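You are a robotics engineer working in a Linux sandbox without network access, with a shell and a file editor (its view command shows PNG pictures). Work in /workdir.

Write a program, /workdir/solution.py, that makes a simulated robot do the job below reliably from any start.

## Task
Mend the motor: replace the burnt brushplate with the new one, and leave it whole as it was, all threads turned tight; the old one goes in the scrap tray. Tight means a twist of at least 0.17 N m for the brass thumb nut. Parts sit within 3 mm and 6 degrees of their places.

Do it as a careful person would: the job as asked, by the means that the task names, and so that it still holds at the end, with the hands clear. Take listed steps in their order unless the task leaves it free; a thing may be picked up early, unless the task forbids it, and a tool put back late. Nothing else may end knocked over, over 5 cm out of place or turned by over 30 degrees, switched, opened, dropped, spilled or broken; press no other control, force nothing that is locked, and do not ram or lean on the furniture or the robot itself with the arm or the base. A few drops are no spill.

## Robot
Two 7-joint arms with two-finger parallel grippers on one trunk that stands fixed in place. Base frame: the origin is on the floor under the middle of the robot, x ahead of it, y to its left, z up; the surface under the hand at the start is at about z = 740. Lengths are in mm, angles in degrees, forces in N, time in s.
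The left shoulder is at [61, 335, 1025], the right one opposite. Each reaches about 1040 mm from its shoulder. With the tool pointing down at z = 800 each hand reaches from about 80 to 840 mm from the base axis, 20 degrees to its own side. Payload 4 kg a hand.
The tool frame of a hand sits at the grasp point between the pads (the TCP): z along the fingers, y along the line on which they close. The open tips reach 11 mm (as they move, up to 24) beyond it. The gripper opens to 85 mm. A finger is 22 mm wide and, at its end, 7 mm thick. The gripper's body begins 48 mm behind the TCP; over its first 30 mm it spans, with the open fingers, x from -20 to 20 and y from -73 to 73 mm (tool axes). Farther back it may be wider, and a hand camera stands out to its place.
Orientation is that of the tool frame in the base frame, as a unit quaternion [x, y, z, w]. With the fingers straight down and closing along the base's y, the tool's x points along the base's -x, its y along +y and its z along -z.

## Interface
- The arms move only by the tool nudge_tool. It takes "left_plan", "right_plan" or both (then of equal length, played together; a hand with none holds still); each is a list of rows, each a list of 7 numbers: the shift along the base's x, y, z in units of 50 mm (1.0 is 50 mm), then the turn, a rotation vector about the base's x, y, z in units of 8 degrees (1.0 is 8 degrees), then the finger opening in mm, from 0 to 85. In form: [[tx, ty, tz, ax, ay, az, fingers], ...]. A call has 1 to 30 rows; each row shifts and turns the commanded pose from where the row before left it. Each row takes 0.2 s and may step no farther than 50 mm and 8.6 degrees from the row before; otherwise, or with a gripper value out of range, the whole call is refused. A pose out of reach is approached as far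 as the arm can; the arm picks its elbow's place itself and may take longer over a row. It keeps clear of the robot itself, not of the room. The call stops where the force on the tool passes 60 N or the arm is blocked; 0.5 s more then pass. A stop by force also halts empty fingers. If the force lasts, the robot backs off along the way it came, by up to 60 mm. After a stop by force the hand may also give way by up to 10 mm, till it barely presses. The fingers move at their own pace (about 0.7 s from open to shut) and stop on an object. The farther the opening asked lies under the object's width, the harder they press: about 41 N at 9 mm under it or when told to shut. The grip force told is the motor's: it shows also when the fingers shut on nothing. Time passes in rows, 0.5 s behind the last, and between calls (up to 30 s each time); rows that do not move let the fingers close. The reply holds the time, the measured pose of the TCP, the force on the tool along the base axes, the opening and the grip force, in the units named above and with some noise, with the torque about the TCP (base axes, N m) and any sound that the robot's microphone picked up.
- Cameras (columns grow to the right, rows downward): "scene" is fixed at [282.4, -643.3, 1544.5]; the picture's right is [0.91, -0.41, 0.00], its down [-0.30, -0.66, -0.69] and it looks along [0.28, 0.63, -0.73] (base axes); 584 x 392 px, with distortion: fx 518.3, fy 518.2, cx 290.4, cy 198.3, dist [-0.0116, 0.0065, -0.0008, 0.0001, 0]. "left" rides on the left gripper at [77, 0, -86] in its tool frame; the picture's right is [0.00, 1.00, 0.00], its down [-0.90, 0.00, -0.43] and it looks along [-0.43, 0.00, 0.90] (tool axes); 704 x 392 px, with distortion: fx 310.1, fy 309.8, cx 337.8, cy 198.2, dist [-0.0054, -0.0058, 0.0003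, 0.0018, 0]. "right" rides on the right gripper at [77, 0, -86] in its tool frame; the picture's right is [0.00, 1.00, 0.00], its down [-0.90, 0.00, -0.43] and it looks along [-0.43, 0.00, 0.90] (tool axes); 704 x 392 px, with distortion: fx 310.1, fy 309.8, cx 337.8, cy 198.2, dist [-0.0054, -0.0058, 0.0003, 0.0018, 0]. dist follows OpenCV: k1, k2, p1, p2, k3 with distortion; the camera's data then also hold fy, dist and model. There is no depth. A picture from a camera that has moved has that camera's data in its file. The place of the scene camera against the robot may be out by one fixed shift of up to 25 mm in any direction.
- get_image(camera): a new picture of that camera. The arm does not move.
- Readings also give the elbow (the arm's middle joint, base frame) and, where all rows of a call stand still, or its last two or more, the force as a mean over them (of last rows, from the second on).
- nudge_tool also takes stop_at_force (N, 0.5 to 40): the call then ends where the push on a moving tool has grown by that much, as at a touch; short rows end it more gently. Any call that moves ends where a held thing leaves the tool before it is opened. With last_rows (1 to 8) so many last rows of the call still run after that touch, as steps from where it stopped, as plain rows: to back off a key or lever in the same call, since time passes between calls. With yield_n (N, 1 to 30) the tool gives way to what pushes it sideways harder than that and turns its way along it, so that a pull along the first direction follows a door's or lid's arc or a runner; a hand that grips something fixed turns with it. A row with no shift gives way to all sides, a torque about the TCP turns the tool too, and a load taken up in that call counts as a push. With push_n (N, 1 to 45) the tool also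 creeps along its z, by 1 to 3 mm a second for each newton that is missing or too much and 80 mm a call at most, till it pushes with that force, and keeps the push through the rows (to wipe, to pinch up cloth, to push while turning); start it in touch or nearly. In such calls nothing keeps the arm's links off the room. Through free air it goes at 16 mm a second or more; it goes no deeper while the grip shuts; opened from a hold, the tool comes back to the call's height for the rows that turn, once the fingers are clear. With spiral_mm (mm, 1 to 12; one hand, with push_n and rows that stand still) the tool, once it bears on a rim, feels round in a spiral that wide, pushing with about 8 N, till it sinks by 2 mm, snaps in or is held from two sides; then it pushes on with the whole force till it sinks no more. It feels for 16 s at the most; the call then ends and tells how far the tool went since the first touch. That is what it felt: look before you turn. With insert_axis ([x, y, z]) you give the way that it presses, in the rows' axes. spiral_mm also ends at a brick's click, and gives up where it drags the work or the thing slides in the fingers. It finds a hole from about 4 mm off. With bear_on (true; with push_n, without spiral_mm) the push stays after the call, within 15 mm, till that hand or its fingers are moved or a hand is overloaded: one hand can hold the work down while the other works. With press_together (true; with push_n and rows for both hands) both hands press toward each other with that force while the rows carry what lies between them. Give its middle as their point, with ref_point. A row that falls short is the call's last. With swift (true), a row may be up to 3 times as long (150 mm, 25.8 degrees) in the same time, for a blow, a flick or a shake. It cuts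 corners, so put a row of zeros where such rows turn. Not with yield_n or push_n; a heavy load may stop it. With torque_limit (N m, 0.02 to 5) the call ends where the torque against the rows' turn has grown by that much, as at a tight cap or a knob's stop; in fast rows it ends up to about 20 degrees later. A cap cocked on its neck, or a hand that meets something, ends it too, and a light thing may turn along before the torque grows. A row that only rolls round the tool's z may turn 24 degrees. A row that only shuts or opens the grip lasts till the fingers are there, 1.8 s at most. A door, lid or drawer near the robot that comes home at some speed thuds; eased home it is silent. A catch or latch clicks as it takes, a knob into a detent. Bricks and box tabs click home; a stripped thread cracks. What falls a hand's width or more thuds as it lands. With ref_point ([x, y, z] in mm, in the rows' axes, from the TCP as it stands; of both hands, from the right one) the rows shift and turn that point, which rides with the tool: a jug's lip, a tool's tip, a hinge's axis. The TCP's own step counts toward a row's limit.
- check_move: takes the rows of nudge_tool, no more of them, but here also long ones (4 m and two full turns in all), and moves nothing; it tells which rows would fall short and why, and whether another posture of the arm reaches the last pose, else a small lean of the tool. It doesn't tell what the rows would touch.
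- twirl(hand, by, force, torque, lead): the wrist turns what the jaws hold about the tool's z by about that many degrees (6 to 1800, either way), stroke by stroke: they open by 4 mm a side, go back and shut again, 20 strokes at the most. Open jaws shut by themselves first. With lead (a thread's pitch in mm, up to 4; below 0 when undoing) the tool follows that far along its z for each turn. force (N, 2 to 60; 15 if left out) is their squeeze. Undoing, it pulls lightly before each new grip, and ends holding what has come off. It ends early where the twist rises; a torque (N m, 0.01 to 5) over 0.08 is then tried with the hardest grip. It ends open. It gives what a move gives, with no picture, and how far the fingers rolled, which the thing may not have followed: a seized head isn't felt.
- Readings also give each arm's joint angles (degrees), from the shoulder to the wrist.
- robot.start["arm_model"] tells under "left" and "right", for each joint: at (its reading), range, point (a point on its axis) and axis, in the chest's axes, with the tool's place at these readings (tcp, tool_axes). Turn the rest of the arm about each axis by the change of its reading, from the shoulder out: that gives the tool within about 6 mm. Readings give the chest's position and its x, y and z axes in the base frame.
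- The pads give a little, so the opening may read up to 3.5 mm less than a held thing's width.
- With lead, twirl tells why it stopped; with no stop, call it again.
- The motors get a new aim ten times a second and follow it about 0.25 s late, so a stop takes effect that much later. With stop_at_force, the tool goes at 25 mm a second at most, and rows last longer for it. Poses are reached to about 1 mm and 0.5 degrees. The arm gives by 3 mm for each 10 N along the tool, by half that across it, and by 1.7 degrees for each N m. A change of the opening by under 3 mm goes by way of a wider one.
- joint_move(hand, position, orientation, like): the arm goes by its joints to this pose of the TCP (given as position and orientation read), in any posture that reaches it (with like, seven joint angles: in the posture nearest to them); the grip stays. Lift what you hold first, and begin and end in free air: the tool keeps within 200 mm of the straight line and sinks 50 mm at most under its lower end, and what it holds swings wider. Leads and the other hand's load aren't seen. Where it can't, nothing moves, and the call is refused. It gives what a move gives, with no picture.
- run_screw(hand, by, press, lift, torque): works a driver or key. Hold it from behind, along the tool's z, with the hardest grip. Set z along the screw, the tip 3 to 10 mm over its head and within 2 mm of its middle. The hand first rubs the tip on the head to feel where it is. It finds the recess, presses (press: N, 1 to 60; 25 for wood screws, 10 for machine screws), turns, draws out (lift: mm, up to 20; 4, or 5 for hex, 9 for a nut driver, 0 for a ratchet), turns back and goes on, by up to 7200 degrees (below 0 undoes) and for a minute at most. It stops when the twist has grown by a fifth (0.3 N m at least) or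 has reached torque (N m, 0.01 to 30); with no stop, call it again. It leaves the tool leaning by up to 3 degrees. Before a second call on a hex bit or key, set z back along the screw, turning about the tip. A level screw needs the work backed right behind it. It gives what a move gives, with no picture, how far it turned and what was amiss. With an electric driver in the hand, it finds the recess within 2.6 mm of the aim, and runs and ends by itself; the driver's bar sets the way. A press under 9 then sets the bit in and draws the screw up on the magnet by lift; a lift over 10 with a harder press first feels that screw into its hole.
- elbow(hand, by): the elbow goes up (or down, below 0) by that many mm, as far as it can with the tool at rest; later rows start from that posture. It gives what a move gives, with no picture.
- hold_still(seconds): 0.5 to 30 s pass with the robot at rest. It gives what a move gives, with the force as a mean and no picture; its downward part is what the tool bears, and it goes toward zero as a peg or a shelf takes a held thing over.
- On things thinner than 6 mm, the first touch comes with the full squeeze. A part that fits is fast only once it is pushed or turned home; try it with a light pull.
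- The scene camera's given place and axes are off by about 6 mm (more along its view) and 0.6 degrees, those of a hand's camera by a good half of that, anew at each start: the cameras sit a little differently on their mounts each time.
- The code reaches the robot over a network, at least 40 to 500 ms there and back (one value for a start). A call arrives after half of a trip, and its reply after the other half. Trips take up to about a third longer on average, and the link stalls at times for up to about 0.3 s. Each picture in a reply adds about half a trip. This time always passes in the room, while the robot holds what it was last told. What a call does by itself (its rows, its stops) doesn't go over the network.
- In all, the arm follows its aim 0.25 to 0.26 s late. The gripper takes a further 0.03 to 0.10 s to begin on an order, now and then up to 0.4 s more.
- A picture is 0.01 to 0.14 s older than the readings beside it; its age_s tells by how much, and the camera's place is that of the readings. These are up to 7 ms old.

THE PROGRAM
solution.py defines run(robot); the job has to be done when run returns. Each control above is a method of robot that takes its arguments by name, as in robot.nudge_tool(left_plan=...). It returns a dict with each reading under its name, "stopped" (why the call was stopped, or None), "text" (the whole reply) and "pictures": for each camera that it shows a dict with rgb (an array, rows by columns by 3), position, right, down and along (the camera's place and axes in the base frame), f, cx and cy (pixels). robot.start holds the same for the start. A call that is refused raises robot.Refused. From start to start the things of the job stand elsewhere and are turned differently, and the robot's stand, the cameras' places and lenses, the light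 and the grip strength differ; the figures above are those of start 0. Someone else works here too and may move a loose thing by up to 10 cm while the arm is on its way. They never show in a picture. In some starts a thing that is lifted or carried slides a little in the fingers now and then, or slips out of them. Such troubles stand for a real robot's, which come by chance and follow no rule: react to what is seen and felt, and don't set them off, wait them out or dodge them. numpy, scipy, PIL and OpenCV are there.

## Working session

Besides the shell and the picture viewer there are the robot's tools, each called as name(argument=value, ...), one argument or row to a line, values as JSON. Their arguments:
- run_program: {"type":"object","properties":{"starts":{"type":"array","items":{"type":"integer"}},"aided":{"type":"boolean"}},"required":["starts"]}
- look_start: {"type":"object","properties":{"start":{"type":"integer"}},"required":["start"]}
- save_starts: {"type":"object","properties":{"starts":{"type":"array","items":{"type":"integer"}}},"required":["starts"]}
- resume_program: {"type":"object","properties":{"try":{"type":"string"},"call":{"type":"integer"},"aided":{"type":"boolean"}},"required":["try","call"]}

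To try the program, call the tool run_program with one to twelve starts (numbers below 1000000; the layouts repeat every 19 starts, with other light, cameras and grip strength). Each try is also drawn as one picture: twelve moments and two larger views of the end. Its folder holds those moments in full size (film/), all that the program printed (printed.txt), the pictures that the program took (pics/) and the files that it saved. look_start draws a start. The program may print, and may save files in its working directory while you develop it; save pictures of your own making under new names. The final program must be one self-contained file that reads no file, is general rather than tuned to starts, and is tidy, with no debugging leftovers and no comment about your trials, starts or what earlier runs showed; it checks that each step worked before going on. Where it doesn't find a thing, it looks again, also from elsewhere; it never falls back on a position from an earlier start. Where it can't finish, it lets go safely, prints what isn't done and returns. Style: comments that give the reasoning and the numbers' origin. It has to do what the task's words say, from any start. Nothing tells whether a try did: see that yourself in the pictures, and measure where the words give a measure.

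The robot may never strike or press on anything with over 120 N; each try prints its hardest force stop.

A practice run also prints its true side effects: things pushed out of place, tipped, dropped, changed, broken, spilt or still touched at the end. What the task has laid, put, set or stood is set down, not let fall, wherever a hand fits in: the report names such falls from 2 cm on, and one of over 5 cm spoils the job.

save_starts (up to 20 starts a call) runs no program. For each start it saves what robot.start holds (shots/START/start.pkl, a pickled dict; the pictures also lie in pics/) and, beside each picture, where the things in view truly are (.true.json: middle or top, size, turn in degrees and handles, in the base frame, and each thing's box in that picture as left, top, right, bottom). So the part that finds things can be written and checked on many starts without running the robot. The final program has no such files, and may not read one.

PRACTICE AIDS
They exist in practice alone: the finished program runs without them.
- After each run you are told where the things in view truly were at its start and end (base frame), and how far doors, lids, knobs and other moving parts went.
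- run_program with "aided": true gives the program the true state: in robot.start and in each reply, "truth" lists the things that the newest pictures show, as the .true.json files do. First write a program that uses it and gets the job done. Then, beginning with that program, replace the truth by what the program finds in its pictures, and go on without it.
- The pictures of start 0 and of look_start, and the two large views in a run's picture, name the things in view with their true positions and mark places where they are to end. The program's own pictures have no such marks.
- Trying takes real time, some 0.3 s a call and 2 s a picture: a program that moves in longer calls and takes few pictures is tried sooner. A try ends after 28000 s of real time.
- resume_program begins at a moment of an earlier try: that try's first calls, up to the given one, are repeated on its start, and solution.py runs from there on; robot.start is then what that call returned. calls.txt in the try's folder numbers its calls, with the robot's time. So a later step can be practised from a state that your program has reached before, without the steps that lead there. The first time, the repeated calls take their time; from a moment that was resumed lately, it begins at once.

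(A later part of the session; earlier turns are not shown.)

```bash
cd /workdir && cat runs/014_start0/printed.txt; cut -c1-260 runs/014_start0/log.txt | sed -n 1,130p
```

```text
put the burnt brushplate in the scrap tray: the burnt brushplate found no footing at the height of the table
fit the cover: right arm: stopped in row 3 (right hand): the held thing left the tool; the commanded pose is now the measured one
calls 430 pictures 40
[  0    0.0]  > find_motor
[  1    3.4]   nudge l 8  [ 382.3  401.5 1041.8] [17.2 -0.1  0.2] F [-0.6, 0.7, 0.4] T [-0.03, -0.01, 0.06] gap 85.4 0.1 J7 174.4
[  2    5.4]   nudge l 2  [ 382.3  401.5 1041.7] [17.2 -0.1  0.2] F [0.3, 0.6, -0.2] T [0.02, 0.0, -0.02] gap 85.4 0.1 J7 174.4
[  3    6.5]   nudge l 1  [ 379.   399.6 1039.5] [17.8  0.3 -0.2] F [-0.1, 0.8, 0.2] T [0.0, 0.0, 0.04] gap 85.4 0.1 J7 174.2
[  4    9.4]   nudge r 6  [ 589.8  -79.9 1032.3] [ 0. -0.  0.] F [-0.5, 0.1, -0.9] T [0.02, 0.04, -0.01] gap 85.4 0.1 J7 140.4
[  5   11.4]   nudge r 2  [ 589.8  -79.8 1032.3] [ 0. -0.  0.] F [0.2, 0.4, -0.5] T [-0.02, -0.05, 0.0] gap 85.4 0.0 J7 140.4
[  6   12.5]   nudge r 1  [ 591.1  -79.7 1029.3] [ 0.1 -0.   0. ] F [0.5, -0.2, -0.2] T [-0.02, 0.0, -0.04] gap 85.4 0.0 J7 140.4
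[  7   12.5]   picture find_motor
[  7   12.5]  < find_motor (array([634. , -54.4, 740. ]), -0.0949593580149326)
[  7   12.5]  > measure_motor
[  8   15.2]   nudge r 2  [633.6 -55.9 955.9] [ 0.  -0.1  0. ] F [0.4, -0.6, 1.0] T [-0.01, 0.0, 0.01] gap 85.4 0.0 J7 141.3
[  9   16.5]   nudge r 2  [633.1 -56.1 955.6] [ 0.1 -0.   0. ] F [-0.4, -0.1, 0.1] T [0.01, -0.01, 0.01] gap 85.4 0.0 J7 141.2
[ 10   16.5]   picture measure_motor
[ 11   18.5]   nudge r 2  [635.4 -55.1 904. ] [ 0. -0.  0.] F [-0.6, 0.1, 0.7] T [-0.01, 0.0, 0.01] gap 85.4 0.1 J7 139.6
[ 12   19.8]   nudge r 2  [635.2 -54.8 904.2] [ 0. -0.  0.] F [0.1, -0.6, -0.1] T [0.0, 0.02, 0.02] gap 85.4 0.1 J7 139.6
[ 13   19.8]   picture measure_motor
[ 14   23.5]   nudge r 11  [635.1 -54.7 903.4] [-90.    0.2   0. ] F [1.0, 0.6, 0.7] T [0.0, 0.01, 0.01] gap 85.4 0.0 J7 56.7
[ 15   24.8]   nudge r 2  [635.1 -54.9 902.9] [-89.8   0.2  -0. ] F [-0.4, -0.5, 0.5] T [0.0, -0.02, -0.02] gap 85.4 0.0 J7 56.8
[ 16   24.8]   picture measure_motor
[ 17   28.6]   nudge r 11  [634.5 -54.9 902.1] [179.8  -0.1  -0.1] F [0.4, -0.8, 0.2] T [-0.03, -0.01, 0.03] gap 85.4 0.1 J7 -25.6
[ 18   29.9]   nudge r 2  [634.7 -55.3 901.8] [-180.    -0.    -0.1] F [-1.1, 0.3, 0.0] T [-0.02, 0.02, -0.01] gap 85.4 0.1 J7 -25.4
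[ 19   31.0]   nudge r 1  [634.3 -53.7 906. ] [180.   -0.1  -0.1] F [0.6, 1.5, 0.4] T [-0.02, 0.03, 0.01] gap 85.4 0.0 J7 -25.6
[ 20   31.0]   picture measure_motor
[ 21   35.0]   nudge r 11  [634.6 -53.6 906.4] [89.8 -0.2 -0. ] F [-0.3, 0.3, -0.3] T [0.0, 0.01, 0.04] gap 85.4 0.1 J7 -108.0
[ 22   36.3]   nudge r 2  [634.6 -53.8 906.3] [90.1 -0.2  0. ] F [0.7, -0.1, -0.2] T [0.03, -0.03, 0.02] gap 85.4 0.0 J7 -107.8
[ 23   36.3]   picture measure_motor
[ 24   38.3]   nudge r 1  [634.8 -50.1 895.4] [90.1 -0.1  0.1] F [0.9, 0.0, -0.1] T [-0.01, 0.0, -0.03] gap 0.1 22.5 J7 -108.0
[ 25   39.8]   nudge r 3  [634.9 -50.  895.8] [90.  -0.1  0.1] F [-0.1, -0.9, 0.1] T [0.0, 0.04, 0.03] gap 0.1 33.0 J7 -108.0
[ 26   44.0]   nudge r 22 {'stop_at_force': 3.0} [634.5 -51.1 874.8] [90.1 -0.1  0.1] F [-1.0, -0.4, 0.6] T [-0.03, 0.04, 0.01] gap 0.1 30.9 J7 -107.6 stopped in row 17 (right hand): the force on the tool changed by as much as was asked
[ 27   45.5]   nudge r 1  [634.5 -50.4 894.2] [90.  -0.2  0. ] F [0.1, 0.0, -0.3] T [0.05, 0.0, -0.01] gap 0.1 33.0 J7 -108.0
[ 27   45.5]  < measure_motor ([634.94, -49.7, 739.9], 0.19, [3.69, 1.53, -4.04, -0.03, -0.26, -0.07], 'right')
[ 27   45.5]  > list_parts
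[ 27   45.5]  < list_parts (array([512.4, 130.7, 740. ]), array([ 654.9, -324.5,  744. ]))
[ 27   45.5]  > undo right nut
[ 28   46.5]   nudge r 1  [634.7 -51.  909.9] [90.  -0.2  0. ] F [-0.6, 0.7, -0.2] T [0.01, -0.02, 0.01] gap 0.1 33.5 J7 -108.2
[ 29   48.0]   nudge r 3  [634.4 -88.2 910.1] [65.3 -0.   0.2] F [-0.4, 0.0, -0.8] T [0.03, -0.01, -0.02] gap 38.0 0.0 J7 -127.1
[ 30   49.1]   nudge r 1  [635.3 -87.4 896.8] [65.3 -0.   0. ] F [0.8, 0.8, 1.2] T [-0.03, 0.05, 0.01] gap 38.0 0.1 J7 -126.8
[ 30   49.1]   > grip right nut
[ 31   50.2]    nudge r 1  [635.5 -87.7 891.3] [65.3 -0.1  0.1] F [0.4, -0.3, 0.1] T [-0.01, 0.02, -0.04] gap 38.0 0.1 J7 -126.7
[ 32   51.5]    nudge r 2  [635.6 -87.7 891.5] [65.3 -0.1  0.1] F [-0.4, 0.1, -0.4] T [-0.01, -0.04, 0.03] gap 38.0 0.1 J7 -126.7
[ 33   53.2]    nudge r 4 {'stop_at_force': 6.0} [636.  -87.9 875.9] [65.3 -0.1  0.1] F [0.0, -0.4, 0.4] T [-0.04, 0.01, -0.04] gap 38.0 0.0 J7 -126.3
[ 34   54.5]    nudge r 1  [635.3 -87.3 876.8] [65.3 -0.1  0.1] F [-3.4, -0.2, 1.0] T [-0.03, -0.02, 0.01] gap 24.9 41.2 J7 -126.4
[ 35   55.8]    nudge r 2  [635.3 -87.3 876.8] [65.3 -0.1  0.1] F [-2.8, 0.5, 1.0] T [-0.06, 0.05, 0.03] gap 24.9 40.9 J7 -126.4
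[ 36   62.0]   nudge r 15  [635.5 -87.7 877.8] [17.4  0.2 -0.1] F [-1.9, 0.8, -5.2] T [0.04, -0.02, 0.04] gap 24.9 41.1 J7 144.1
[ 37   64.2]   nudge r 1  [635.6 -87.7 878.1] [17.2  0.2 -0.1] F [-0.4, 0.4, 0.3] T [0.0, -0.03, -0.03] gap 37.7 0.1 J7 144.0
[ 38   70.8]   nudge r 14  [635.3 -87.4 877.6] [65.3 -0.   0. ] F [-1.7, 0.6, 0.0] T [-0.03, 0.07, -0.06] gap 24.7 40.8 J7 -110.2
[ 39   76.7]   nudge r 15  [635.6 -87.8 878.6] [17.2 -0.2  0. ] F [0.6, 1.2, -6.0] T [-0.12, -0.03, 0.02] gap 24.7 40.8 J7 144.0
[ 40   78.4]   nudge r 1  [635.7 -87.8 878.9] [17.1 -0.1  0. ] F [-0.2, -0.5, 0.2] T [0.0, -0.01, -0.05] gap 38.7 0.0 J7 144.0
[ 41   84.8]   nudge r 14  [635.3 -87.3 879.9] [65.3  0.  -0.2] F [-1.7, -0.6, 0.3] T [-0.02, -0.01, -0.01] gap 24.5 41.0 J7 -112.1
[ 42   90.8]   nudge r 15  [635.6 -87.4 881.1] [17.2 -0.1  0.1] F [-1.0, 0.3, -9.6] T [-0.02, 0.01, 0.01] gap 24.5 41.0 J7 145.6
[ 43   92.9]   nudge r 1  [635.7 -87.3 881.4] [17.2  0.   0.1] F [0.1, 0.0, -0.8] T [-0.03, -0.02, -0.05] gap 38.5 0.2 J7 145.7
[ 44   99.5]   nudge r 14  [635.2 -87.  881.5] [65.1 -0.   0. ] F [-0.5, 0.0, 0.7] T [0.02, -0.01, -0.03] gap 24.7 40.6 J7 -109.6
[ 45  105.5]   nudge r 15  [635.4 -87.4 882.3] [17.5  0.2  0.1] F [1.8, -0.4, -8.5] T [0.02, -0.11, 0.01] gap 24.7 40.2 J7 146.2
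[ 46  107.7]   nudge r 1  [635.5 -87.4 882.6] [17.5  0.2  0.1] F [0.1, -1.2, 0.5] T [0.0, -0.01, 0.03] gap 38.0 0.0 J7 146.3
[ 47  114.3]   nudge r 14  [635.2 -86.9 882.2] [65.1  0.2  0. ] F [-1.5, 0.1, 0.1] T [-0.01, 0.01, -0.01] gap 24.7 40.9 J7 -110.6
[ 48  120.3]   nudge r 15  [635.8 -87.6 883.3] [17.2 -0.   0. ] F [1.8, -0.2, -10.3] T [0.02, -0.06, 0.03] gap 24.7 40.9 J7 146.4
[ 49  122.0]   nudge r 1  [635.9 -87.5 883.7] [17.2 -0.   0. ] F [-0.8, -0.8, -0.3] T [0.02, 0.06, -0.03] gap 38.4 0.0 J7 146.5
[ 50  128.6]   nudge r 14  [635.2 -87.8 884.2] [65.4  0.   0.3] F [-0.2, -2.2, -0.1] T [0.03, 0.09, 0.0] gap 24.8 41.1 J7 -110.4
[ 51  134.6]   nudge r 15  [635.5 -87.7 885.2] [17.2 -0.1  0. ] F [-1.0, 0.9, -4.8] T [-0.11, -0.05, 0.04] gap 24.8 41.1 J7 144.3
[ 52  136.3]   nudge r 1  [635.6 -87.7 885.5] [17.1 -0.1  0. ] F [-0.5, -0.5, -0.6] T [-0.02, -0.05, 0.01] gap 38.7 0.0 J7 144.3
[ 53  142.9]   nudge r 14  [635.2 -87.3 885.9] [65.3  0.1 -0.1] F [0.9, 0.0, -0.7] T [0.0, 0.0, -0.01] gap 24.7 41.6 J7 -112.2
[ 54  148.9]   nudge r 15  [635.6 -87.4 891.2] [17.1  0.4  0.1] F [0.9, 0.1, -0.7] T [-0.04, 0.02, -0.01] gap 24.7 40.9 J7 145.7
[ 55  150.6]   nudge r 4 {'stop_at_force': 4.0} [635.6 -86.9 895.6] [17.1  0.3  0.2] F [-0.9, -0.5, -0.5] T [0.0, -0.02, 0.02] gap 24.7 40.8 J7 145.9
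[ 56  151.7]   nudge r 1  [635.  -87.2 913.7] [17.1  0.3  0.2] F [-0.6, 0.7, -1.0] T [-0.01, 0.03, 0.02] gap 24.7 40.9 J7 146.8
[ 57  153.0]   nudge r 2  [635.3 -87.2 914.1] [17.1  0.3  0.2] F [0.1, 0.2, -0.6] T [0.01, -0.03, 0.0] gap 24.7 40.7 J7 146.8
[ 58  154.1]   nudge r 1  [635.1 -88.  910.5] [17.6 -0.1 -0.2] F [0.4, -0.1, 0.4] T [0.03, 0.0, -0.02] gap 24.7 41.4 J7 147.3
[ 58  154.1]  > park right nut
[ 58  154.1]   > free_spot right nut
[ 58  154.1]   < free_spot [ 545.3 -160.   739.9]
[ 58  154.1]   > set_down right nut
[ 59  155.7]    nudge r 3  [ 545.9 -160.9  910.7] [2.3 0.  0.2] F [-0.4, -0.3, -0.1] T [0.05, -0.01, 0.01] gap 24.7 40.8 J7 123.2
[ 59  155.7]    > measure_hold right nut
[ 60  155.7]     picture measure_hold
[ 60  155.7]    < measure_hold held [ 0.1 -0.1 44.6] [65.2  0.3 -0.2] right nut: err [0.7 0.2 1.1] yaw 0.0 tilt 0.3 | true [545.0, -161.0, 878.0] -82.0 1
[ 61  157.8]    nudge r 3  [ 545.9 -160.9  831.1] [ 2.5 -0.3  0.1] F [-0.2, -0.2, -0.1] T [-0.03, 0.02, -0.04] gap 24.7 40.8 J7 119.5
[ 62  160.5]    nudge r 9 {'stop_at_force': 4.0} [ 545.1 -159.4  789.7] [ 2.5 -0.3  0.1] F [-0.4, 0.4, -0.4] T [-0.03, 0.05, -0.04] gap 24.7 40.7 J7 117.5
[ 63  162.7]    nudge r 9 {'stop_at_force': 2.5} [ 546.2 -160.7  784.1] [ 2.5 -0.3  0.1] F [-0.1, -0.1, 0.5] T [0.01, 0.01, -0.02] gap 24.7 40.9 J7 117.5 stopped in row 7 (right hand): the force on the tool changed by as much as was asked
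[ 63  162.7]    > release right nut
[ 64  164.0]     nudge r 1  [ 546.3 -160.   783.9] [ 2.5 -0.3  0.1] F [0.8, 0.1, 0.0] T [-0.01, 0.01, 0.01] gap 38.9 0.1 J7 117.5
[ 65  165.1]     nudge r 1  [ 546.4 -160.   784. ] [ 2.5 -0.3  0.1] F [0.1, 0.8, -0.5] T [-0.01, 0.02, 0.01] gap 38.9 0.1 J7 117.5
[ 66  166.4]     nudge r 2  [ 544.7 -160.3  800.1] [ 2.5 -0.3  0.1] F [0.0, -0.3, 0.2] T [0.02, 0.0, -0.03] gap 38.9 0.2 J7 118.1
[ 67  167.5]   nudge r 1  [ 547.  -159.8  826.9] [ 2.5 -0.3  0.1] F [-0.4, 0.1, 1.1] T [0.01, 0.02, -0.02] gap 85.3 0.1 J7 119.9
[ 68  168.8]   nudge r 2  [ 546.7 -159.8  826.3] [ 2.5 -0.5  0.1] F [-0.5, 0.4, -0.3] T [-0.01, 0.03, -0.02] gap 85.3 0.0 J7 119.9
[ 69  168.8]   picture park
[ 69  168.8]  < park right nut: err [ 0.1  0.3 -0.1] yaw 0.0 tilt 0.0 | true [545.0, -161.0, 753.0] -82.0 0
[ 69  168.8]  > undo left nut
[ 70  170.9]   nudge r 3  [ 545.8 -160.2  909.4] [ 2.5 -0.2  0.1] F [0.2, -0.7, 0.4] T [0.02, -0.03, 0.02] gap 85.3 0.2 J7 123.7
[ 71  177.8]   nudge r 30  [621.7 -34.5 909.7] [113.2  -0.2   0. ] F [0.4, -0.5, 0.1] T [0.01, -0.01, -0.01] gap 37.6 0.0 J7 -100.6
[ 72  179.7]   nudge r 5  [633.4 -13.8 909.4] [71.6 -0.3  0.1] F [0.0, 0.7, -0.1] T [0.01, 0.04, 0.01] gap 37.6 0.0 J7 -139.0
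[ 73  181.0]   nudge r 2  [633.4 -13.9 909.7] [71.8 -0.3  0. ] F [0.3, 0.4, 0.5] T [-0.03, 0.0, -0.03] gap 37.6 0.1 J7 -138.9
[ 74  182.1]   nudge r 1  [635.6 -11.1 910.3] [71.3 -0.2 -0. ] F [-0.6, -0.3, -0.8] T [0.01, -0.01, 0.02] gap 37.6 0.1 J7 -139.4
[ 75  183.3]   nudge r 1  [635.8 -10.1 897. ] [71.3 -0.2 -0. ] F [0.5, -0.2, -0.1] T [-0.01, 0.01, 0.01] gap 37.6 0.0 J7 -139.4
[ 76  184.6]   nudge r 2  [635.8 -10.2 896.9] [71.3 -0.2 -0. ] F [-0.1, 0.0, 0.7] T [0.0, -0.02, 0.02] gap 37.6 0.1 J7 -139.4
[ 76  184.6]   > grip left nut
[ 77  185.7]    nudge r 1  [634.2 -10.8 891.4] [71.3 -0.2  0.1] F [0.1, -0.5, -0.6] T [-0.01, 0.0, -0.01] gap 37.6 0.1 J7 -139.5
[ 78  187.0]    nudge r 2  [634.4 -10.7 891.6] [71.3 -0.2 -0. ] F [0.5, -0.2, -0.6] T [0.01, -0.02, 0.0] gap 37.6 0.1 J7 -139.5
[ 79  188.7]    nudge r 4 {'stop_at_force': 6.0} [634.2 -11.2 875.8] [71.3 -0.2  0.1] F [0.1, -0.3, 0.4] T [0.01, -0.01, -0.02] gap 37.6 0.0 J7 -140.2
[ 80  190.2]    nudge r 1  [635.  -11.8 876.8] [71.3  0.3 -0.1] F [3.5, -1.0, -0.7] T [0.01, 0.0, -0.02] gap 24.6 41.2 J7 -140.1
[ 81  191.4]    nudge r 2  [635.  -11.8 876.8] [71.3  0.3 -0.1] F [2.7, 0.4, -0.1] T [0.03, -0.02, 0.03] gap 24.6 40.4 J7 -140.1
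[ 82  198.0]   nudge r 15  [635.2 -11.7 877.7] [23.1  0.4 -0.1] F [3.8, 0.3, -2.7] T [0.15, -0.04, 0.02] gap 24.6 40.5 J7 149.8
[ 83  199.7]   nudge r 1  [635.2 -11.7 877.7] [23.1  0.4 -0.1] F [-0.5, -0.5, -0.6] T [-0.01, 0.01, 0.01] gap 38.4 0.1 J7 149.9
[ 84  206.3]   nudge r 14  [635.1 -10.9 877.5] [71.   0.2 -0.5] F [3.3, 0.5, -0.6] T [0.04, -0.05, -0.02] gap 24.8 40.6 J7 -117.4
[ 85  212.6]   nudge r 15  [635.5 -11.5 878.3] [23.5  0.4  0. ] F [2.9, 0.9, -9.0] T [-0.07, -0.05, -0.01] gap 24.8 40.7 J7 149.9
[ 86  214.7]   nudge r 1  [635.6 -11.4 878.5] [23.5  0.4 -0.1] F [-0.6, 0.2, -0.3] T [0.03, 0.0, 0.02] gap 38.2 0.3 J7 150.1
[ 87  221.3]   nudge r 14  [635.  -11.1 878.1] [71.4  0.1 -0.3] F [1.7, 0.2, 1.0] T [-0.02, 0.01, -0.02] gap 24.5 40.4 J7 -116.4
[ 88  227.6]   nudge r 15  [635.4 -11.6 879.5] [23.3  0.2 -0.2] F [2.1, -0.4, -5.6] T [-0.02, -0.1, 0.01] gap 24.5 41.2 J7 149.8
[ 89  229.3]   nudge r 1  [635.2 -11.4 880.3] [23.3  0.2 -0.2] F [0.0, 0.1, 0.1] T [-0.01, -0.01, 0.0] gap 38.9 0.1 J7 149.9
[ 90  235.9]   nudge r 14  [635.2 -10.8 882.3] [71.   0.1 -0.3] F [1.1, 1.7, 1.2] T [0.01, -0.05, -0.03] gap 24.8 40.9 J7 -117.6
[ 91  242.1]   nudge r 15  [635.8 -11.4 883.1] [23.2  0.4 -0.1] F [2.8, 1.3, -8.0] T [0.02, -0.13, -0.02] gap 24.8 41.1 J7 149.8
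[ 92  244.2]   nudge r 1  [635.9 -11.3 883.3] [23.3  0.4 -0.1] F [0.0, -0.3, 0.8] T [-0.03, 0.03, -0.01] gap 37.8 0.0 J7 149.9
[ 93  251.1]   nudge r 14  [635.1 -10.5 883.1] [70.9  0.1 -0.4] F [2.5, 0.3, 0.2] T [0.0, -0.04, 0.01] gap 25.0 40.6 J7 -117.7
[ 94  257.3]   nudge r 15  [635.8 -11.2 884.1] [23.5  0.4 -0.1] F [2.5, 1.3, -7.0] T [0.0, -0.07, 0.0] gap 25.0 40.8 J7 150.3
[ 95  259.0]   nudge r 1  [635.9 -11.2 884.3] [23.5  0.3 -0.1] F [-0.5, -0.5, -0.4] T [0.02, 0.01, -0.03] gap 38.5 0.1 J7 150.5
[ 96  265.8]   nudge r 14  [634.6 -11.9 884.7] [71.   0.  -0.2] F [-0.4, 0.3, 0.4] T [-0.02, 0.01, 0.0] gap 24.1 40.9 J7 -117.0
[ 97  272.0]   nudge r 15  [634.9 -11.7 885.8] [23.3  0.1 -0.2] F [-1.1, 1.0, -5.8] T [0.0, 0.0, 0.04] gap 24.1 40.7 J7 152.0
[ 98  273.8]   nudge r 1  [635.  -11.6 886.2] [23.3  0.1 -0.2] F [0.0, 0.4, -0.5] T [0.0, -0.03, 0.0] gap 38.2 0.0 J7 152.0
[ 99  280.6]   nudge r 14  [635.  -11.4 886. ] [71.   0.2 -0.5] F [2.2, -0.5, -0.4] T [-0.01, -0.07, -0.03] gap 24.9 41.0 J7 -115.7
[100  286.7]   nudge r 15  [634.1 -10.8 890.9] [23.3  0.1  0.1] F [-0.1, -0.6, 0.0] T [-0.01, 0.0, 0.0] gap 24.9 40.8 J7 150.2
[101  288.4]   nudge r 4 {'stop_at_force': 4.0} [634.2 -11.2 895.6] [23.3  0.2 -0. ] F [0.0, 0.0, -0.8] T [0.02, 0.02, 0.01] gap 24.9 41.3 J7 150.5
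[102  289.5]   nudge r 1  [634.1 -12.2 915.6] [23.3  0.1  0.1] F [0.0, -0.4, -1.3] T [0.03, -0.04, -0.04] gap 24.9 41.0 J7 151.8
[103  290.8]   nudge r 2  [634.3 -12.1 915.5] [23.3  0.1  0.1] F [-0.4, 0.4, -0.8] T [0.01, -0.02, 0.02] gap 24.9 40.6 J7 151.7
[104  291.9]   nudge r 1  [634.3 -11.3 909.3] [23.3 -0.2 -0.3] F [0.2, -1.1, -0.3] T [-0.03, 0.0, 0.03] gap 24.9 40.5 J7 151.8
[104  291.9]  > park left nut
[104  291.9]   > free_spot left nut
[104  291.9]   < free_spot [504.7   9.9 739.9]
[104  291.9]   > set_down left nut
[105  293.7]    nudge r 3  [503.6   9.3 910. ] [ 8.3 -0.1 -0.2] F [0.1, -0.7, -0.3] T [-0.01, 0.0, 0.02] gap 24.9 40.6 J7 119.1
[105  293.7]    > measure_hold left nut
[106  293.7]     picture measure_hold
[106  293.7]    < measure_hold held [-0.1  0.  44.4] [71.1  0.3 -0.8] left nut: err [ 0.5  0.2 -0.4] yaw 0.0 tilt 0.7 | true [503.0, 9.0, 879.0] -81.0 0
```

View /workdir/runs/014_start0/film.png

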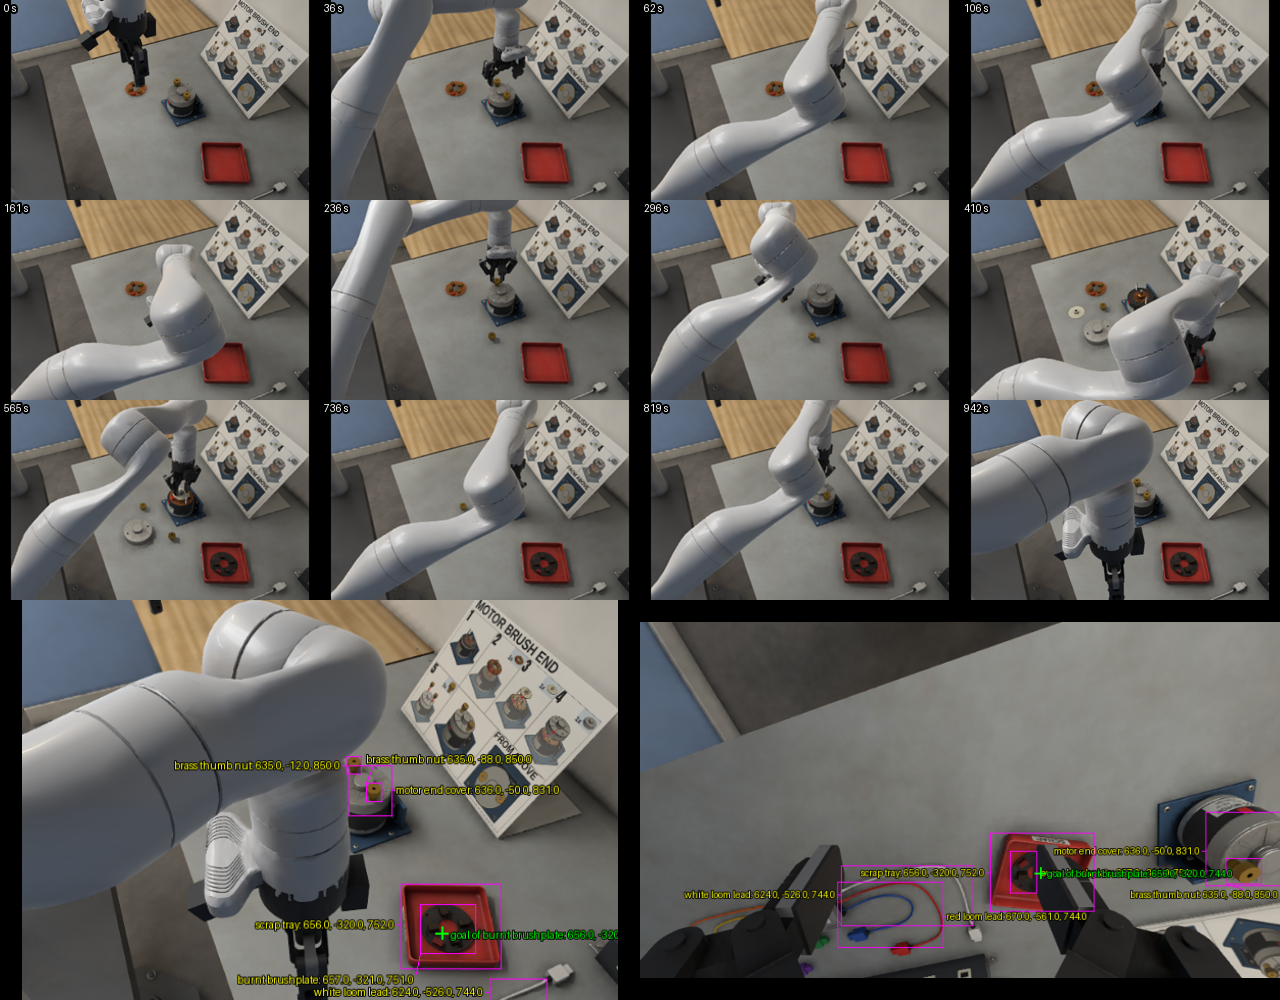

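```bash
cd /workdir && cut -c1-270 runs/014_start0/log.txt | sed -n 150,345p | sed 's/ T \[[^]]*\]//; s/stopped in row/STOP/; s/(right hand): the force on the tool changed by as much as was asked//' | grep -v "nudge r 2 .*gap 85" | cut -c1-190
```

```text
[119  313.9]   < sight cover: err [-0.1  0.3  0.4] yaw 0.2 tilt 0.0 | true [635.0, -50.0, 831.0] -90.0 0
[119  313.9]   > grip cover
[120  315.9]    nudge r 2  [636.2 -48.9 875.9] [-90.    0.1  -0.2] F [0.0, -0.5, -0.8] gap 54.5 0.0 J7 46.9
[121  317.2]    nudge r 2  [636.2 -49.  876.2] [-90.   -0.   -0.2] F [0.0, -0.6, -0.4] gap 54.5 0.1 J7 46.8
[122  318.5]    nudge r 2  [636.2 -49.  876.1] [-90.   -0.   -0.2] F [-0.1, 0.2, 0.6] gap 54.5 0.1 J7 46.8
[123  320.2]    nudge r 4 {'stop_at_force': 6.0} [635.2 -48.5 863. ] [-90.    0.1  -0.2] F [0.1, 0.3, 0.5] gap 54.5 0.1 J7 46.3
[124  322.2]    nudge r 1  [635.2 -48.3 863.3] [-90.   -0.   -0.2] F [0.5, -0.6, -0.5] gap 35.9 40.3 J7 46.3
[125  323.5]    nudge r 2  [635.1 -48.4 863.3] [-90.   -0.   -0.2] F [-0.3, -0.8, 1.0] gap 35.9 40.7 J7 46.3
[125  323.5]   > lift cover
[126  325.3]    nudge r 5 {'stop_at_force': 20.0} [634.9 -48.6 880.3] [-90.   -0.   -0.2] F [-0.2, 0.2, -1.1] gap 35.9 41.1 J7 46.9
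[127  326.6]    nudge r 1  [635.1 -49.1 909. ] [-90.   -0.   -0.2] F [-0.4, 0.2, -1.7] gap 35.9 41.0 J7 48.1
[127  326.6]  > park cover
[127  326.6]   > free_spot cover
[127  326.6]   < free_spot [445.1 -90.3 739.9]
[127  326.6]   > set_down cover
[128  329.8]    nudge r 11  [444.3 -89.9 910. ] [ 0.1  0.1 -0.5] F [-0.3, 0.8, -1.0] gap 35.9 40.9 J7 108.2
[128  329.8]    > measure_hold cover
[129  329.8]     picture measure_hold
[129  329.8]    < measure_hold held [-1.   0.  51.4] [-90.2   0.2   0. ] cover: err [ 0.3 -0.2  0.1] yaw 0.3 tilt 0.3 | true [445.0, -90.0, 878.0] 0.0 0
[130  332.0]    nudge r 3  [444.2 -90.7 838. ] [ 0.  -0.  -0.6] F [-0.4, -0.1, -1.4] gap 35.9 40.6 J7 103.6
[131  334.7]    nudge r 9 {'stop_at_force': 4.0} [444.2 -90.1 794.5] [-0.  -0.1 -0.5] F [0.7, -0.2, -1.8] gap 35.9 40.8 J7 100.5
[132  336.9]    nudge r 9 {'stop_at_force': 2.5} [444.  -90.2 791.3] [ 0.  -0.  -0.5] F [1.1, -0.8, -0.8] gap 35.9 41.1 J7 100.3 STOP 7 
[132  336.9]    > release cover
[133  338.1]     nudge r 1  [444.  -90.4 791.4] [ 0.  -0.  -0.5] F [0.0, 0.0, 0.4] gap 54.3 0.2 J7 100.3
[134  339.2]     nudge r 1  [443.9 -90.5 791.3] [ 0.  -0.  -0.5] F [-0.4, -0.9, 0.0] gap 54.3 0.2 J7 100.3
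[135  340.5]     nudge r 2  [443.5 -90.4 805.2] [ 0.  -0.  -0.3] F [0.4, 0.1, -0.1] gap 54.3 0.1 J7 101.3
[136  342.1]   nudge r 1  [444.1 -89.5 830.5] [ 0.  -0.  -0.3] F [0.7, -0.2, -0.2] gap 85.4 0.0 J7 103.3
[137  342.1]   picture park
[137  342.1]  < park cover: err [ 0.2 -0.   0.4] yaw 0.2 tilt 0.0 | true [445.0, -90.0, 759.0] 0.0 0
[137  342.1]  > take insulating disc
[137  342.1]   > sight insulating disc
[138  344.6]    nudge r 3  [445.2 -90.1 910.3] [ 0.  -0.  -0.3] F [0.2, 0.3, -0.4] gap 85.4 0.0 J7 109.2
[139  347.8]    nudge r 11  [634.2 -47.8 908.4] [-89.8  -0.   -0.5] F [1.2, 0.2, -0.8] gap 85.4 0.0 J7 49.0
[141  350.2]    nudge r 1  [634.3 -48.7 890. ] [-89.8  -0.   -0.3] F [-0.3, -0.1, -0.4] gap 85.4 0.1 J7 47.9
[142  350.2]    picture sight
[142  350.2]    > in_seat insulating disc
[142  350.2]    < in_seat (True, 'insulating disc: err [-0.1  0.3 -0.1] yaw 0.2 tilt 0.0 | true [635.0, -50.0, 835.0] -90.0 0')
[142  350.2]   < sight insulating disc: err [-0.1  0.3 -0.1] yaw 0.2 tilt 0.0 | true [635.0, -50.0, 835.0] -90.0 0
[142  350.2]   > grip insulating disc
[143  352.6]    nudge r 2  [634.7 -49.8 868.7] [-89.8  -0.   -0.5] F [-0.2, 0.0, -0.1] gap 36.5 0.0 J7 47.4
[144  353.9]    nudge r 2  [634.7 -49.7 868.8] [-89.8  -0.   -0.3] F [0.2, 0.4, 0.0] gap 36.5 0.1 J7 47.4
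[145  355.6]    nudge r 4 {'stop_at_force': 6.0} [635.  -49.5 856.4] [-89.8  -0.   -0.5] F [0.2, 1.6, -0.5] gap 36.5 0.0 J7 47.1
[146  357.1]    nudge r 1  [635.  -49.4 856.8] [-89.8  -0.   -0.3] F [0.7, -0.1, 1.1] gap 19.9 41.0 J7 47.1
[147  358.4]    nudge r 2  [635.  -49.4 856.8] [-89.8  -0.   -0.3] F [1.2, 0.4, -0.2] gap 19.9 40.4 J7 47.1
[147  358.4]   > lift insulating disc
[148  360.5]    nudge r 6 {'stop_at_force': 20.0} [634.9 -49.5 877.5] [-89.8  -0.   -0.3] F [-0.3, 0.2, -0.3] gap 19.9 40.6 J7 47.8
[149  361.8]    nudge r 2  [633.5 -48.5 909.7] [-89.7  -0.   -0.5] F [0.4, -0.9, -0.7] gap 19.9 40.3 J7 48.9
[150  363.1]    nudge r 2  [634.  -48.7 909.7] [-89.8  -0.   -0.5] F [-0.7, 0.0, 1.2] gap 19.9 40.6 J7 48.9
[150  363.1]  > park insulating disc
[150  363.1]   > free_spot insulating disc
[150  363.1]   < free_spot [404.6  39.5 739.9]
[150  363.1]   > set_down insulating disc
[151  366.3]    nudge r 11  [403.8  38.  910.3] [ 0.2 -0.2 -0.5] F [0.3, -0.2, 0.1] gap 19.9 41.0 J7 98.4
[152  367.6]    nudge r 2  [403.9  37.9 910.1] [-0.  -0.3 -0.3] F [0.3, -0.9, -0.2] gap 19.9 41.0 J7 98.4
[152  367.6]    > measure_hold insulating disc
[153  367.6]     picture measure_hold
[153  367.6]    < measure_hold held [-0.2  0.2 26.9] [-90.    0.3   0. ] insulating disc: err [-0.  -0.1 -0.8] yaw 0.0 tilt 0.3 | true [404.0, 38.0, 889.0] 0.0 0
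[154  370.2]    nudge r 4  [403.   38.4 813.5] [-0.  -0.3 -0.3] F [-0.4, 0.2, 1.2] gap 19.9 40.8 J7 93.4
[155  371.5]    nudge r 2  [403.2  38.5 813.8] [-0.  -0.3 -0.3] F [-0.6, 0.1, -0.1] gap 19.9 40.8 J7 93.4
[156  374.2]    nudge r 9 {'stop_at_force': 4.0} [404.6  39.8 770.8] [-0.  -0.3 -0.3] F [0.4, -0.4, 0.2] gap 19.9 41.3 J7 91.0
[157  376.4]    nudge r 9 {'stop_at_force': 2.5} [405.1  39.8 766.9] [-0.  -0.3 -0.3] F [0.3, -0.1, 0.2] gap 19.9 41.0 J7 90.8 STOP 7 
[157  376.4]    > release insulating disc
[158  377.7]     nudge r 1  [405.1  39.8 766.9] [-0.  -0.3 -0.3] F [0.0, 0.0, -0.3] gap 35.5 0.1 J7 90.8
[159  378.8]     nudge r 1  [405.1  39.8 766.9] [-0.  -0.3 -0.3] F [0.5, -0.3, 0.9] gap 35.5 0.2 J7 90.8
[160  380.1]     nudge r 2  [404.4  39.3 778.2] [-0.  -0.3 -0.3] F [0.4, 0.6, -0.3] gap 35.5 0.1 J7 91.4
[161  381.7]   nudge r 1  [405.2  39.1 804.6] [ 0.1 -0.3 -0.5] F [-1.0, -0.8, -0.4] gap 84.8 0.0 J7 93.1
[162  381.7]   picture park
[162  381.7]  < park insulating disc: err [ 0.2 -0.2 -0.1] yaw 0.2 tilt 0.0 | true [405.0, 40.0, 745.0] 0.0 0
[162  381.7]  > scrap
[162  381.7]   > take burnt brushplate
[162  381.7]    > sight burnt brushplate
[163  384.1]     nudge r 4  [405.3  38.9 910.4] [ 0.1 -0.3 -0.3] F [-0.2, -0.5, 0.6] gap 84.8 0.1 J7 99.3
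[164  386.2]     nudge r 6  [635.6 -48.9 910.9] [-44.8  -0.5  -0.5] F [0.5, 0.8, -1.0] gap 84.8 0.0 J7 91.5
[165  387.5]     nudge r 2  [635.  -48.9 867. ] [-44.8  -0.1  -0.4] F [-0.2, -0.9, 0.6] gap 84.8 0.1 J7 88.9
[166  387.5]     picture sight
[166  387.5]     > in_seat burnt brushplate
[166  387.5]     < in_seat (True, 'burnt brushplate: err [-0.1  0.3  0.4] yaw 0.2 tilt 0.0 | true [635.0, -50.0, 822.0] -90.0 0')
[166  387.5]    < sight burnt brushplate: err [-0.1  0.3  0.4] yaw 0.2 tilt 0.0 | true [635.0, -50.0, 822.0] -90.0 0
[166  387.5]    > grip burnt brushplate
[167  389.4]     nudge r 2  [635.5 -48.7 836.2] [-44.8  -0.1  -0.4] F [0.3, 0.3, -1.2] gap 81.1 0.1 J7 88.0
[168  390.7]     nudge r 2  [635.7 -48.8 836.3] [-44.8  -0.1  -0.4] F [0.2, -0.6, -0.4] gap 81.1 0.0 J7 88.0
[169  391.8]     nudge r 1 {'stop_at_force': 6.0} [635.7 -48.8 836.3] [-44.8  -0.1  -0.4] F [-0.2, 0.4, 1.0] gap 81.1 0.0 J7 88.0
[170  393.8]     nudge r 1  [635.5 -49.5 836.3] [-44.8  -0.1  -0.3] F [-0.2, -0.5, 0.1] gap 68.2 40.4 J7 87.9
[171  395.1]     nudge r 2  [635.5 -49.5 836.3] [-44.8  -0.1  -0.3] F [0.2, -0.4, -1.1] gap 68.2 40.8 J7 88.0
[171  395.1]    > lift burnt brushplate
[172  397.8]     nudge r 9 {'stop_at_force': 20.0} [635.2 -50.2 872.4] [-44.8  -0.2  -0.3] F [-0.1, -1.0, -0.2] gap 68.2 41.2 J7 89.3
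[173  399.1]     nudge r 2  [634.8 -49.7 908.9] [-44.8  -0.1  -0.3] F [0.1, 0.9, -1.6] gap 68.2 40.6 J7 90.7
[173  399.1]   > find_tray
[174  401.2]    nudge r 6  [ 670.1 -134.6  939.1] [-0.1 -0.1 -0.1] F [0.7, 0.7, -0.6] gap 68.2 40.7 J7 142.6
[175  402.5]    nudge r 2  [ 669.4 -134.7  939.6] [-0.2 -0.1 -0.2] F [0.0, -0.1, -1.0] gap 68.2 40.7 J7 142.4
[176  402.5]    picture find_tray
[176  402.5]   < find_tray (array([ 656.7, -322.7,  743.9]), [[656.0, -320.0, 744.0], None])
[176  402.5]   > set_down burnt brushplate
[177  405.0]    nudge r 5  [ 658.8 -320.7  909.6] [-14.9  -0.2  -0.1] F [-0.5, 1.1, -0.2] gap 68.2 40.6 J7 138.5
[178  406.3]    nudge r 2  [ 659.  -321.5  910.5] [-14.9  -0.1  -0.2] F [-0.5, -0.8, -0.5] gap 68.2 40.0 J7 138.5
[179  407.4]    nudge r 1  [ 656.2 -323.4  909.4] [-14.9  -0.1  -0.2] F [0.4, 0.1, 0.0] gap 68.2 40.7 J7 138.3
[179  407.4]    > measure_hold burnt brushplate
[180  407.4]     picture measure_hold
[180  407.4]    < measure_hold held [ 0.7  0.1 21.4] [-44.9   0.3  -0.1] burnt brushplate: err [-0.5 -0.2 -0.5] yaw -0.1 tilt 0.1 | true [656.0, -323.0, 896.0] -60.0 0
[181  409.9]    nudge r 4  [ 654.4 -324.4  811.2] [-14.9  -0.1  -0.2] F [0.1, -0.1, 0.9] gap 68.2 40.3 J7 134.2
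[182  411.1]    nudge r 2  [ 654.5 -324.7  811.2] [-14.9  -0.1  -0.2] F [0.0, 0.0, -0.7] gap 68.2 40.9 J7 134.3
[183  412.3]    nudge r 1  [ 657.4 -321.8  810.7] [-15.3  -0.2  -0.3] F [-0.1, -1.9, -0.5] gap 68.2 40.8 J7 134.0
[184  415.3]    nudge r 9 {'stop_at_force': 4.0} [ 657.5 -321.7  772.1] [-15.4  -0.1  -0.2] F [0.1, -0.5, 0.4] gap 68.2 40.3 J7 132.8 STOP 9 
[185  417.2]    nudge r 5  [ 658.1 -322.8  910.1] [-15.4  -0.2  -0.3] F [0.5, 0.0, -1.1] gap 68.2 41.2 J7 138.7
[185  417.2]    TROUBLE the burnt brushplate found no footing at the height of the table
[185  417.2]   TROUBLE the burnt brushplate found no footing at the height of the table
[185  417.2]  > recover
[185  417.2]   > lift burnt brushplate
[185  417.2]   > park burnt brushplate
[185  417.2]    > free_spot burnt brushplate
[185  417.2]    < free_spot [ 445.6 -240.3  739.9]
[185  417.2]    > set_down burnt brushplate
[186  419.6]     nudge r 6  [ 445.4 -240.   907.3] [-0.2  0.  -0.1] F [0.4, -0.2, -0.3] gap 68.2 40.9 J7 126.1
[187  420.9]     nudge r 2  [ 445.9 -240.   907.2] [-0.2  0.  -0.1] F [0.2, 0.7, -0.2] gap 68.2 41.0 J7 126.1
[188  422.0]     nudge r 1  [ 446.8 -240.6  910.7] [-0.3  0.  -0.1] F [1.5, -0.8, -1.0] gap 68.2 40.8 J7 126.5
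[188  422.0]     > measure_hold burnt brushplate
[189  422.0]      picture measure_hold
[189  422.0]     < measure_hold held [ 1.   0.  27.1] [-45.3   0.1   0.1] burnt brushplate: err [-1.2 -0.6  0.1] yaw -0.1 tilt 0.2 | true [447.0, -240.0, 891.0] -45.0 1
[190  424.6]     nudge r 4  [ 447.8 -238.8  816. ] [ 0.2 -0.2 -0.1] F [0.5, -0.3, 0.0] gap 68.2 41.0 J7 118.4
[191  425.9]     nudge r 2  [ 448.  -238.9  816.3] [ 0.2 -0.2 -0.1] F [0.8, -1.0, 0.2] gap 68.2 40.1 J7 118.5
[192  427.0]     nudge r 1  [ 445.8 -240.4  812.8] [-0.3 -0.3 -0.1] F [0.5, 0.5, 0.1] gap 68.2 40.1 J7 117.7
[193  429.8]     nudge r 9 {'stop_at_force': 4.0} [ 445.7 -239.9  770.8] [-0.3 -0.2 -0.1] F [-0.1, -0.1, -0.8] gap 68.2 40.8 J7 113.1
[194  431.7]     nudge r 9 {'stop_at_force': 2.5} [ 445.9 -240.   767.3] [-0.3 -0.3 -0.1] F [-0.2, -0.4, 0.2] gap 68.2 40.7 J7 112.9 STOP 5 
[194  431.7]     > release burnt brushplate
[195  433.0]      nudge r 1  [ 446.  -240.   767.4] [-0.3 -0.3 -0.1] F [-0.5, 0.2, 0.3] gap 80.7 0.0 J7 112.9
[196  434.1]      nudge r 1  [ 446.  -240.   767.4] [-0.3 -0.3 -0.1] F [0.0, -0.5, 1.2] gap 80.7 0.1 J7 112.9
[197  435.2]      nudge r 1  [ 446.  -240.   767.4] [-0.3 -0.3 -0.1] F [-0.3, 0.4, -0.1] gap 80.7 0.2 J7 112.9
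[198  436.8]    nudge r 1  [ 446.2 -239.9  793.7] [-0.3 -0.3 -0.1] F [-0.2, 0.6, -0.2] gap 84.9 0.0 J7 115.8
[199  438.0]    nudge r 2  [ 446.2 -239.9  793.6] [-0.3 -0.3 -0.1] F [-0.5, -0.2, -0.8] gap 84.9 0.1 J7 115.8
[200  438.0]    picture park
[200  438.0]   < park burnt brushplate: err [-1.2 -0.2  0.4] yaw -2.7 tilt 0.0 | true [446.0, -240.0, 747.0] -45.0 0
[201  440.6]   nudge r 4  [ 445.  -239.3  908.2] [-0.3 -0.2 -0.1] F [0.4, 0.9, 1.2] gap 84.9 0.1 J7 126.9
[202  441.9]   nudge r 2  [ 445.  -239.2  907.9] [-0.3 -0.3 -0.1] F [0.5, -0.4, 0.1] gap 84.9 0.0 J7 126.9
[203  443.0]   nudge r 1  [ 447.  -240.9  911.1] [ 0.2 -0.1  0.3] F [0.1, -0.2, 0.2] gap 84.9 0.1 J7 128.1
[203  443.0]  > scrap
[203  443.0]   > take burnt brushplate
[203  443.0]    > sight burnt brushplate
[204  444.6]     nudge r 4  [ 444.7 -242.   794.8] [-2.5 -0.   0.5] F [0.2, 0.3, -0.8] gap 84.9 0.1 J7 114.9
[205  445.9]     nudge r 2  [ 444.9 -241.8  795.6] [-2.5  0.1  0.5] F [0.5, 0.0, 0.0] gap 84.9 0.1 J7 114.9
[206  447.0]     nudge r 1  [ 444.7 -240.   792. ] [-3.  -0.1 -0. ] F [-0.6, -0.5, -0.4] gap 84.9 0.0 J7 113.8
[207  447.0]     picture sight
[207  447.0]    < sight burnt brushplate: err [-1.3 -0.2  0.4] yaw -3.4 tilt 0.0 | true [446.0, -240.0, 747.0] -45.0 0
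[207  447.0]    > grip burnt brushplate
[208  449.0]     nudge r 2  [ 444.  -239.1  760.4] [-3.4 -0.2 -0.1] F [-0.5, -0.2, -0.1] gap 79.9 0.0 J7 109.3
[209  450.3]     nudge r 2  [ 444.1 -239.3  760.8] [-3.4 -0.2 -0. ] F [0.8, -0.1, -0.6] gap 79.9 0.1 J7 109.3
[210  451.6]     nudge r 2  [ 444.  -239.3  760.7] [-3.4 -0.2 -0. ] F [0.4, 0.0, -0.8] gap 79.9 0.0 J7 109.3
[211  452.7]     nudge r 1 {'stop_at_force': 6.0} [ 444.9 -240.   760.9] [-3.4 -0.2 -0. ] F [0.7, 0.7, -0.3] gap 79.9 0.1 J7 109.5
[212  454.7]     nudge r 1  [ 444.7 -239.7  760.9] [-3.6  0.2 -0.2] F [0.6, 0.3, 0.0] gap 68.4 40.5 J7 108.8
[213  456.0]     nudge r 2  [ 444.7 -239.6  760.9] [-3.6  0.2 -0.2] F [0.1, -0.2, -0.5] gap 68.4 40.9 J7 108.8
[213  456.0]    > lift burnt brushplate
[214  457.4]     nudge r 3 {'stop_at_force': 20.0} [ 444.6 -239.5  771.7] [-3.6  0.2 -0.2] F [0.3, -0.6, -0.7] gap 68.4 41.0 J7 110.1
[215  459.3]     nudge r 5  [ 444.  -239.8  909.6] [-3.6  0.1 -0.2] F [-0.1, -0.1, -0.9] gap 68.4 40.2 J7 124.4
[215  459.3]   > find_tray
[216  461.5]    nudge r 6  [ 674.1 -132.7  940.8] [-0.5  0.1 -0.3] F [-0.3, -0.2, -1.4] gap 68.0 39.6 J7 143.3
[217  462.8]    nudge r 2  [ 673.7 -132.9  941.2] [-0.5  0.1 -0.3] F [-0.8, 0.5, -0.6] gap 68.0 39.1 J7 143.2
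[218  462.8]    picture find_tray
[218  462.8]   < find_tray (array([ 656.6, -322.4,  743.9]), [[656.0, -320.0, 744.0], None])
[218  462.8]   > set_down burnt brushplate
[219  465.4]    nudge r 5  [ 660.  -324.9  910.6] [-15.1   0.2   0. ] F [-0.6, 1.0, -0.9] gap 68.0 38.9 J7 139.0
[220  466.6]    nudge r 2  [ 659.6 -325.9  910.5] [-15.1   0.1  -0.1] F [-0.8, 0.4, 0.7] gap 68.0 39.5 J7 139.0
[221  467.7]    nudge r 1  [ 656.  -320.5  909.3] [-15.1   0.1  -0.1] F [1.0, -0.1, 0.1] gap 68.0 38.9 J7 138.0
[222  469.0]    nudge r 2  [ 656.  -320.6  909.1] [-15.1   0.1  -0.1] F [0.0, -1.1, -0.2] gap 68.0 39.2 J7 138.1
[222  469.0]    > measure_hold burnt brushplate
[223  469.0]     picture measure_hold
[223  469.0]    < measure_hold held [-0.7  0.  24.2] [-45.5   0.9   0.7] burnt brushplate: err [-0.4  0.2  0.4] yaw 0.4 tilt 1.3 | true [657.0, -321.0, 892.0] -60.0 2
[224  471.5]    nudge r 4  [ 654.5 -320.7  812.3] [-15.1  -1.1  -0.2] F [0.5, 0.8, 0.1] gap 68.0 38.9 J7 135.5
[225  472.8]    nudge r 2  [ 654.  -320.8  813. ] [-15.2  -1.1  -0.2] F [0.1, 0.4, -0.4] gap 68.0 39.5 J7 135.5
[226  473.9]    nudge r 1  [ 656.5 -321.9  813.6] [-15.2  -1.1  -0.2] F [0.3, 0.1, -0.3] gap 68.0 39.3 J7 135.9
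[227  476.6]    nudge r 9 {'stop_at_force': 4.0} [ 656.  -320.   771.7] [-15.2  -1.1  -0.2] F [-0.4, 0.1, -0.3] gap 68.0 39.3 J7 134.0
[228  478.6]    nudge r 9 {'stop_at_force': 2.5} [ 655.9 -320.4  768.7] [-15.2  -1.2  -0.2] F [0.5, -0.1, 0.6] gap 68.0 39.2 J7 134.0 STOP 5 
[228  478.6]    > release burnt brushplate
[229  479.9]     nudge r 1  [ 656.3 -319.7  768.9] [-14.9  -1.3  -0.1] F [-0.3, -0.1, -0.4] gap 80.8 0.1 J7 134.3
[230  480.9]     nudge r 1  [ 656.3 -319.7  769. ] [-14.9  -1.3  -0.1] F [0.0, 0.1, -0.3] gap 80.8 0.1 J7 134.3
[231  482.0]     nudge r 1  [ 656.3 -319.7  769. ] [-14.9  -1.3  -0.1] F [0.3, -0.5, 0.2] gap 80.8 0.1 J7 134.3
[232  483.3]     nudge r 2  [ 656.3 -319.7  769. ] [-14.9  -1.3  -0.1] F [0.4, -0.2, -0.4] gap 80.8 0.0 J7 134.3
[233  484.4]     nudge r 1  [ 656.3 -322.6  767.6] [-14.9  -1.3  -0.1] F [0.1, -0.1, -0.1] gap 80.8 0.1 J7 134.5
[234  486.3]   nudge r 5  [ 655.6 -323.   910.6] [-14.8  -1.3  -0. ] F [0.6, 0.4, -0.5] gap 80.8 0.1 J7 140.0
[235  486.3]   picture scrap
[235  486.3]  > install new brushplate
[235  486.3]   > take new brushplate
[235  486.3]    > sight new brushplate
[236  490.1]     nudge r 11  [514.2 131.3 908.5] [ 7.2  0.2 -0.2] F [1.1, -0.3, 0.8] gap 84.8 0.0 J7 122.3
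[237  491.4]     nudge r 2  [513.7 131.4 908.8] [ 7.3  0.2 -0.1] F [0.5, 0.0, -0.6] gap 84.8 0.0 J7 122.2
[238  493.1]     nudge r 4  [513.7 129.9 793.8] [ 7.3  0.2 -0.1] F [-0.2, -0.8, 0.6] gap 84.8 0.0 J7 117.7
[239  494.4]     nudge r 2  [513.6 130.  794.1] [ 7.3  0.2 -0.1] F [-0.4, 0.1, 0.6] gap 84.8 0.0 J7 117.7
[240  494.4]     picture sight
[240  494.4]    < sight new brushplate: err [-0.3 -0.2  0.4] yaw -0.3 tilt 0.0 | true [519.0, 130.0, 747.0] -38.0 0
[240  494.4]    > grip new brushplate
[241  496.4]     nudge r 2  [519.7 128.7 761.2] [ 6.8 -0.  -0.2] F [0.2, 0.2, -0.9] gap 79.9 0.1 J7 117.7
[242  497.7]     nudge r 2  [519.7 128.6 761.9] [ 6.8  0.1 -0.1] F [-0.2, 0.4, -0.1] gap 79.9 0.1 J7 117.6
[243  499.0]     nudge r 2  [519.7 128.6 761.8] [ 6.8  0.1 -0.1] F [-0.1, 0.9, 0.5] gap 79.9 0.0 J7 117.6
[244  500.1]     nudge r 1 {'stop_at_force': 6.0} [519.7 128.6 761.8] [ 6.8  0.1 -0.1] F [-0.3, -0.3, -0.2] gap 79.9 0.0 J7 117.6
[245  501.9]     nudge r 1  [519.6 128.6 762. ] [ 6.8  0.1 -0.2] F [0.1, 0.9, 0.6] gap 68.2 40.6 J7 117.6
[246  503.2]     nudge r 2  [519.6 128.7 762.1] [ 6.8  0.1 -0.2] F [0.5, 0.2, -0.2] gap 68.2 40.4 J7 117.6
[246  503.2]    > lift new brushplate
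```

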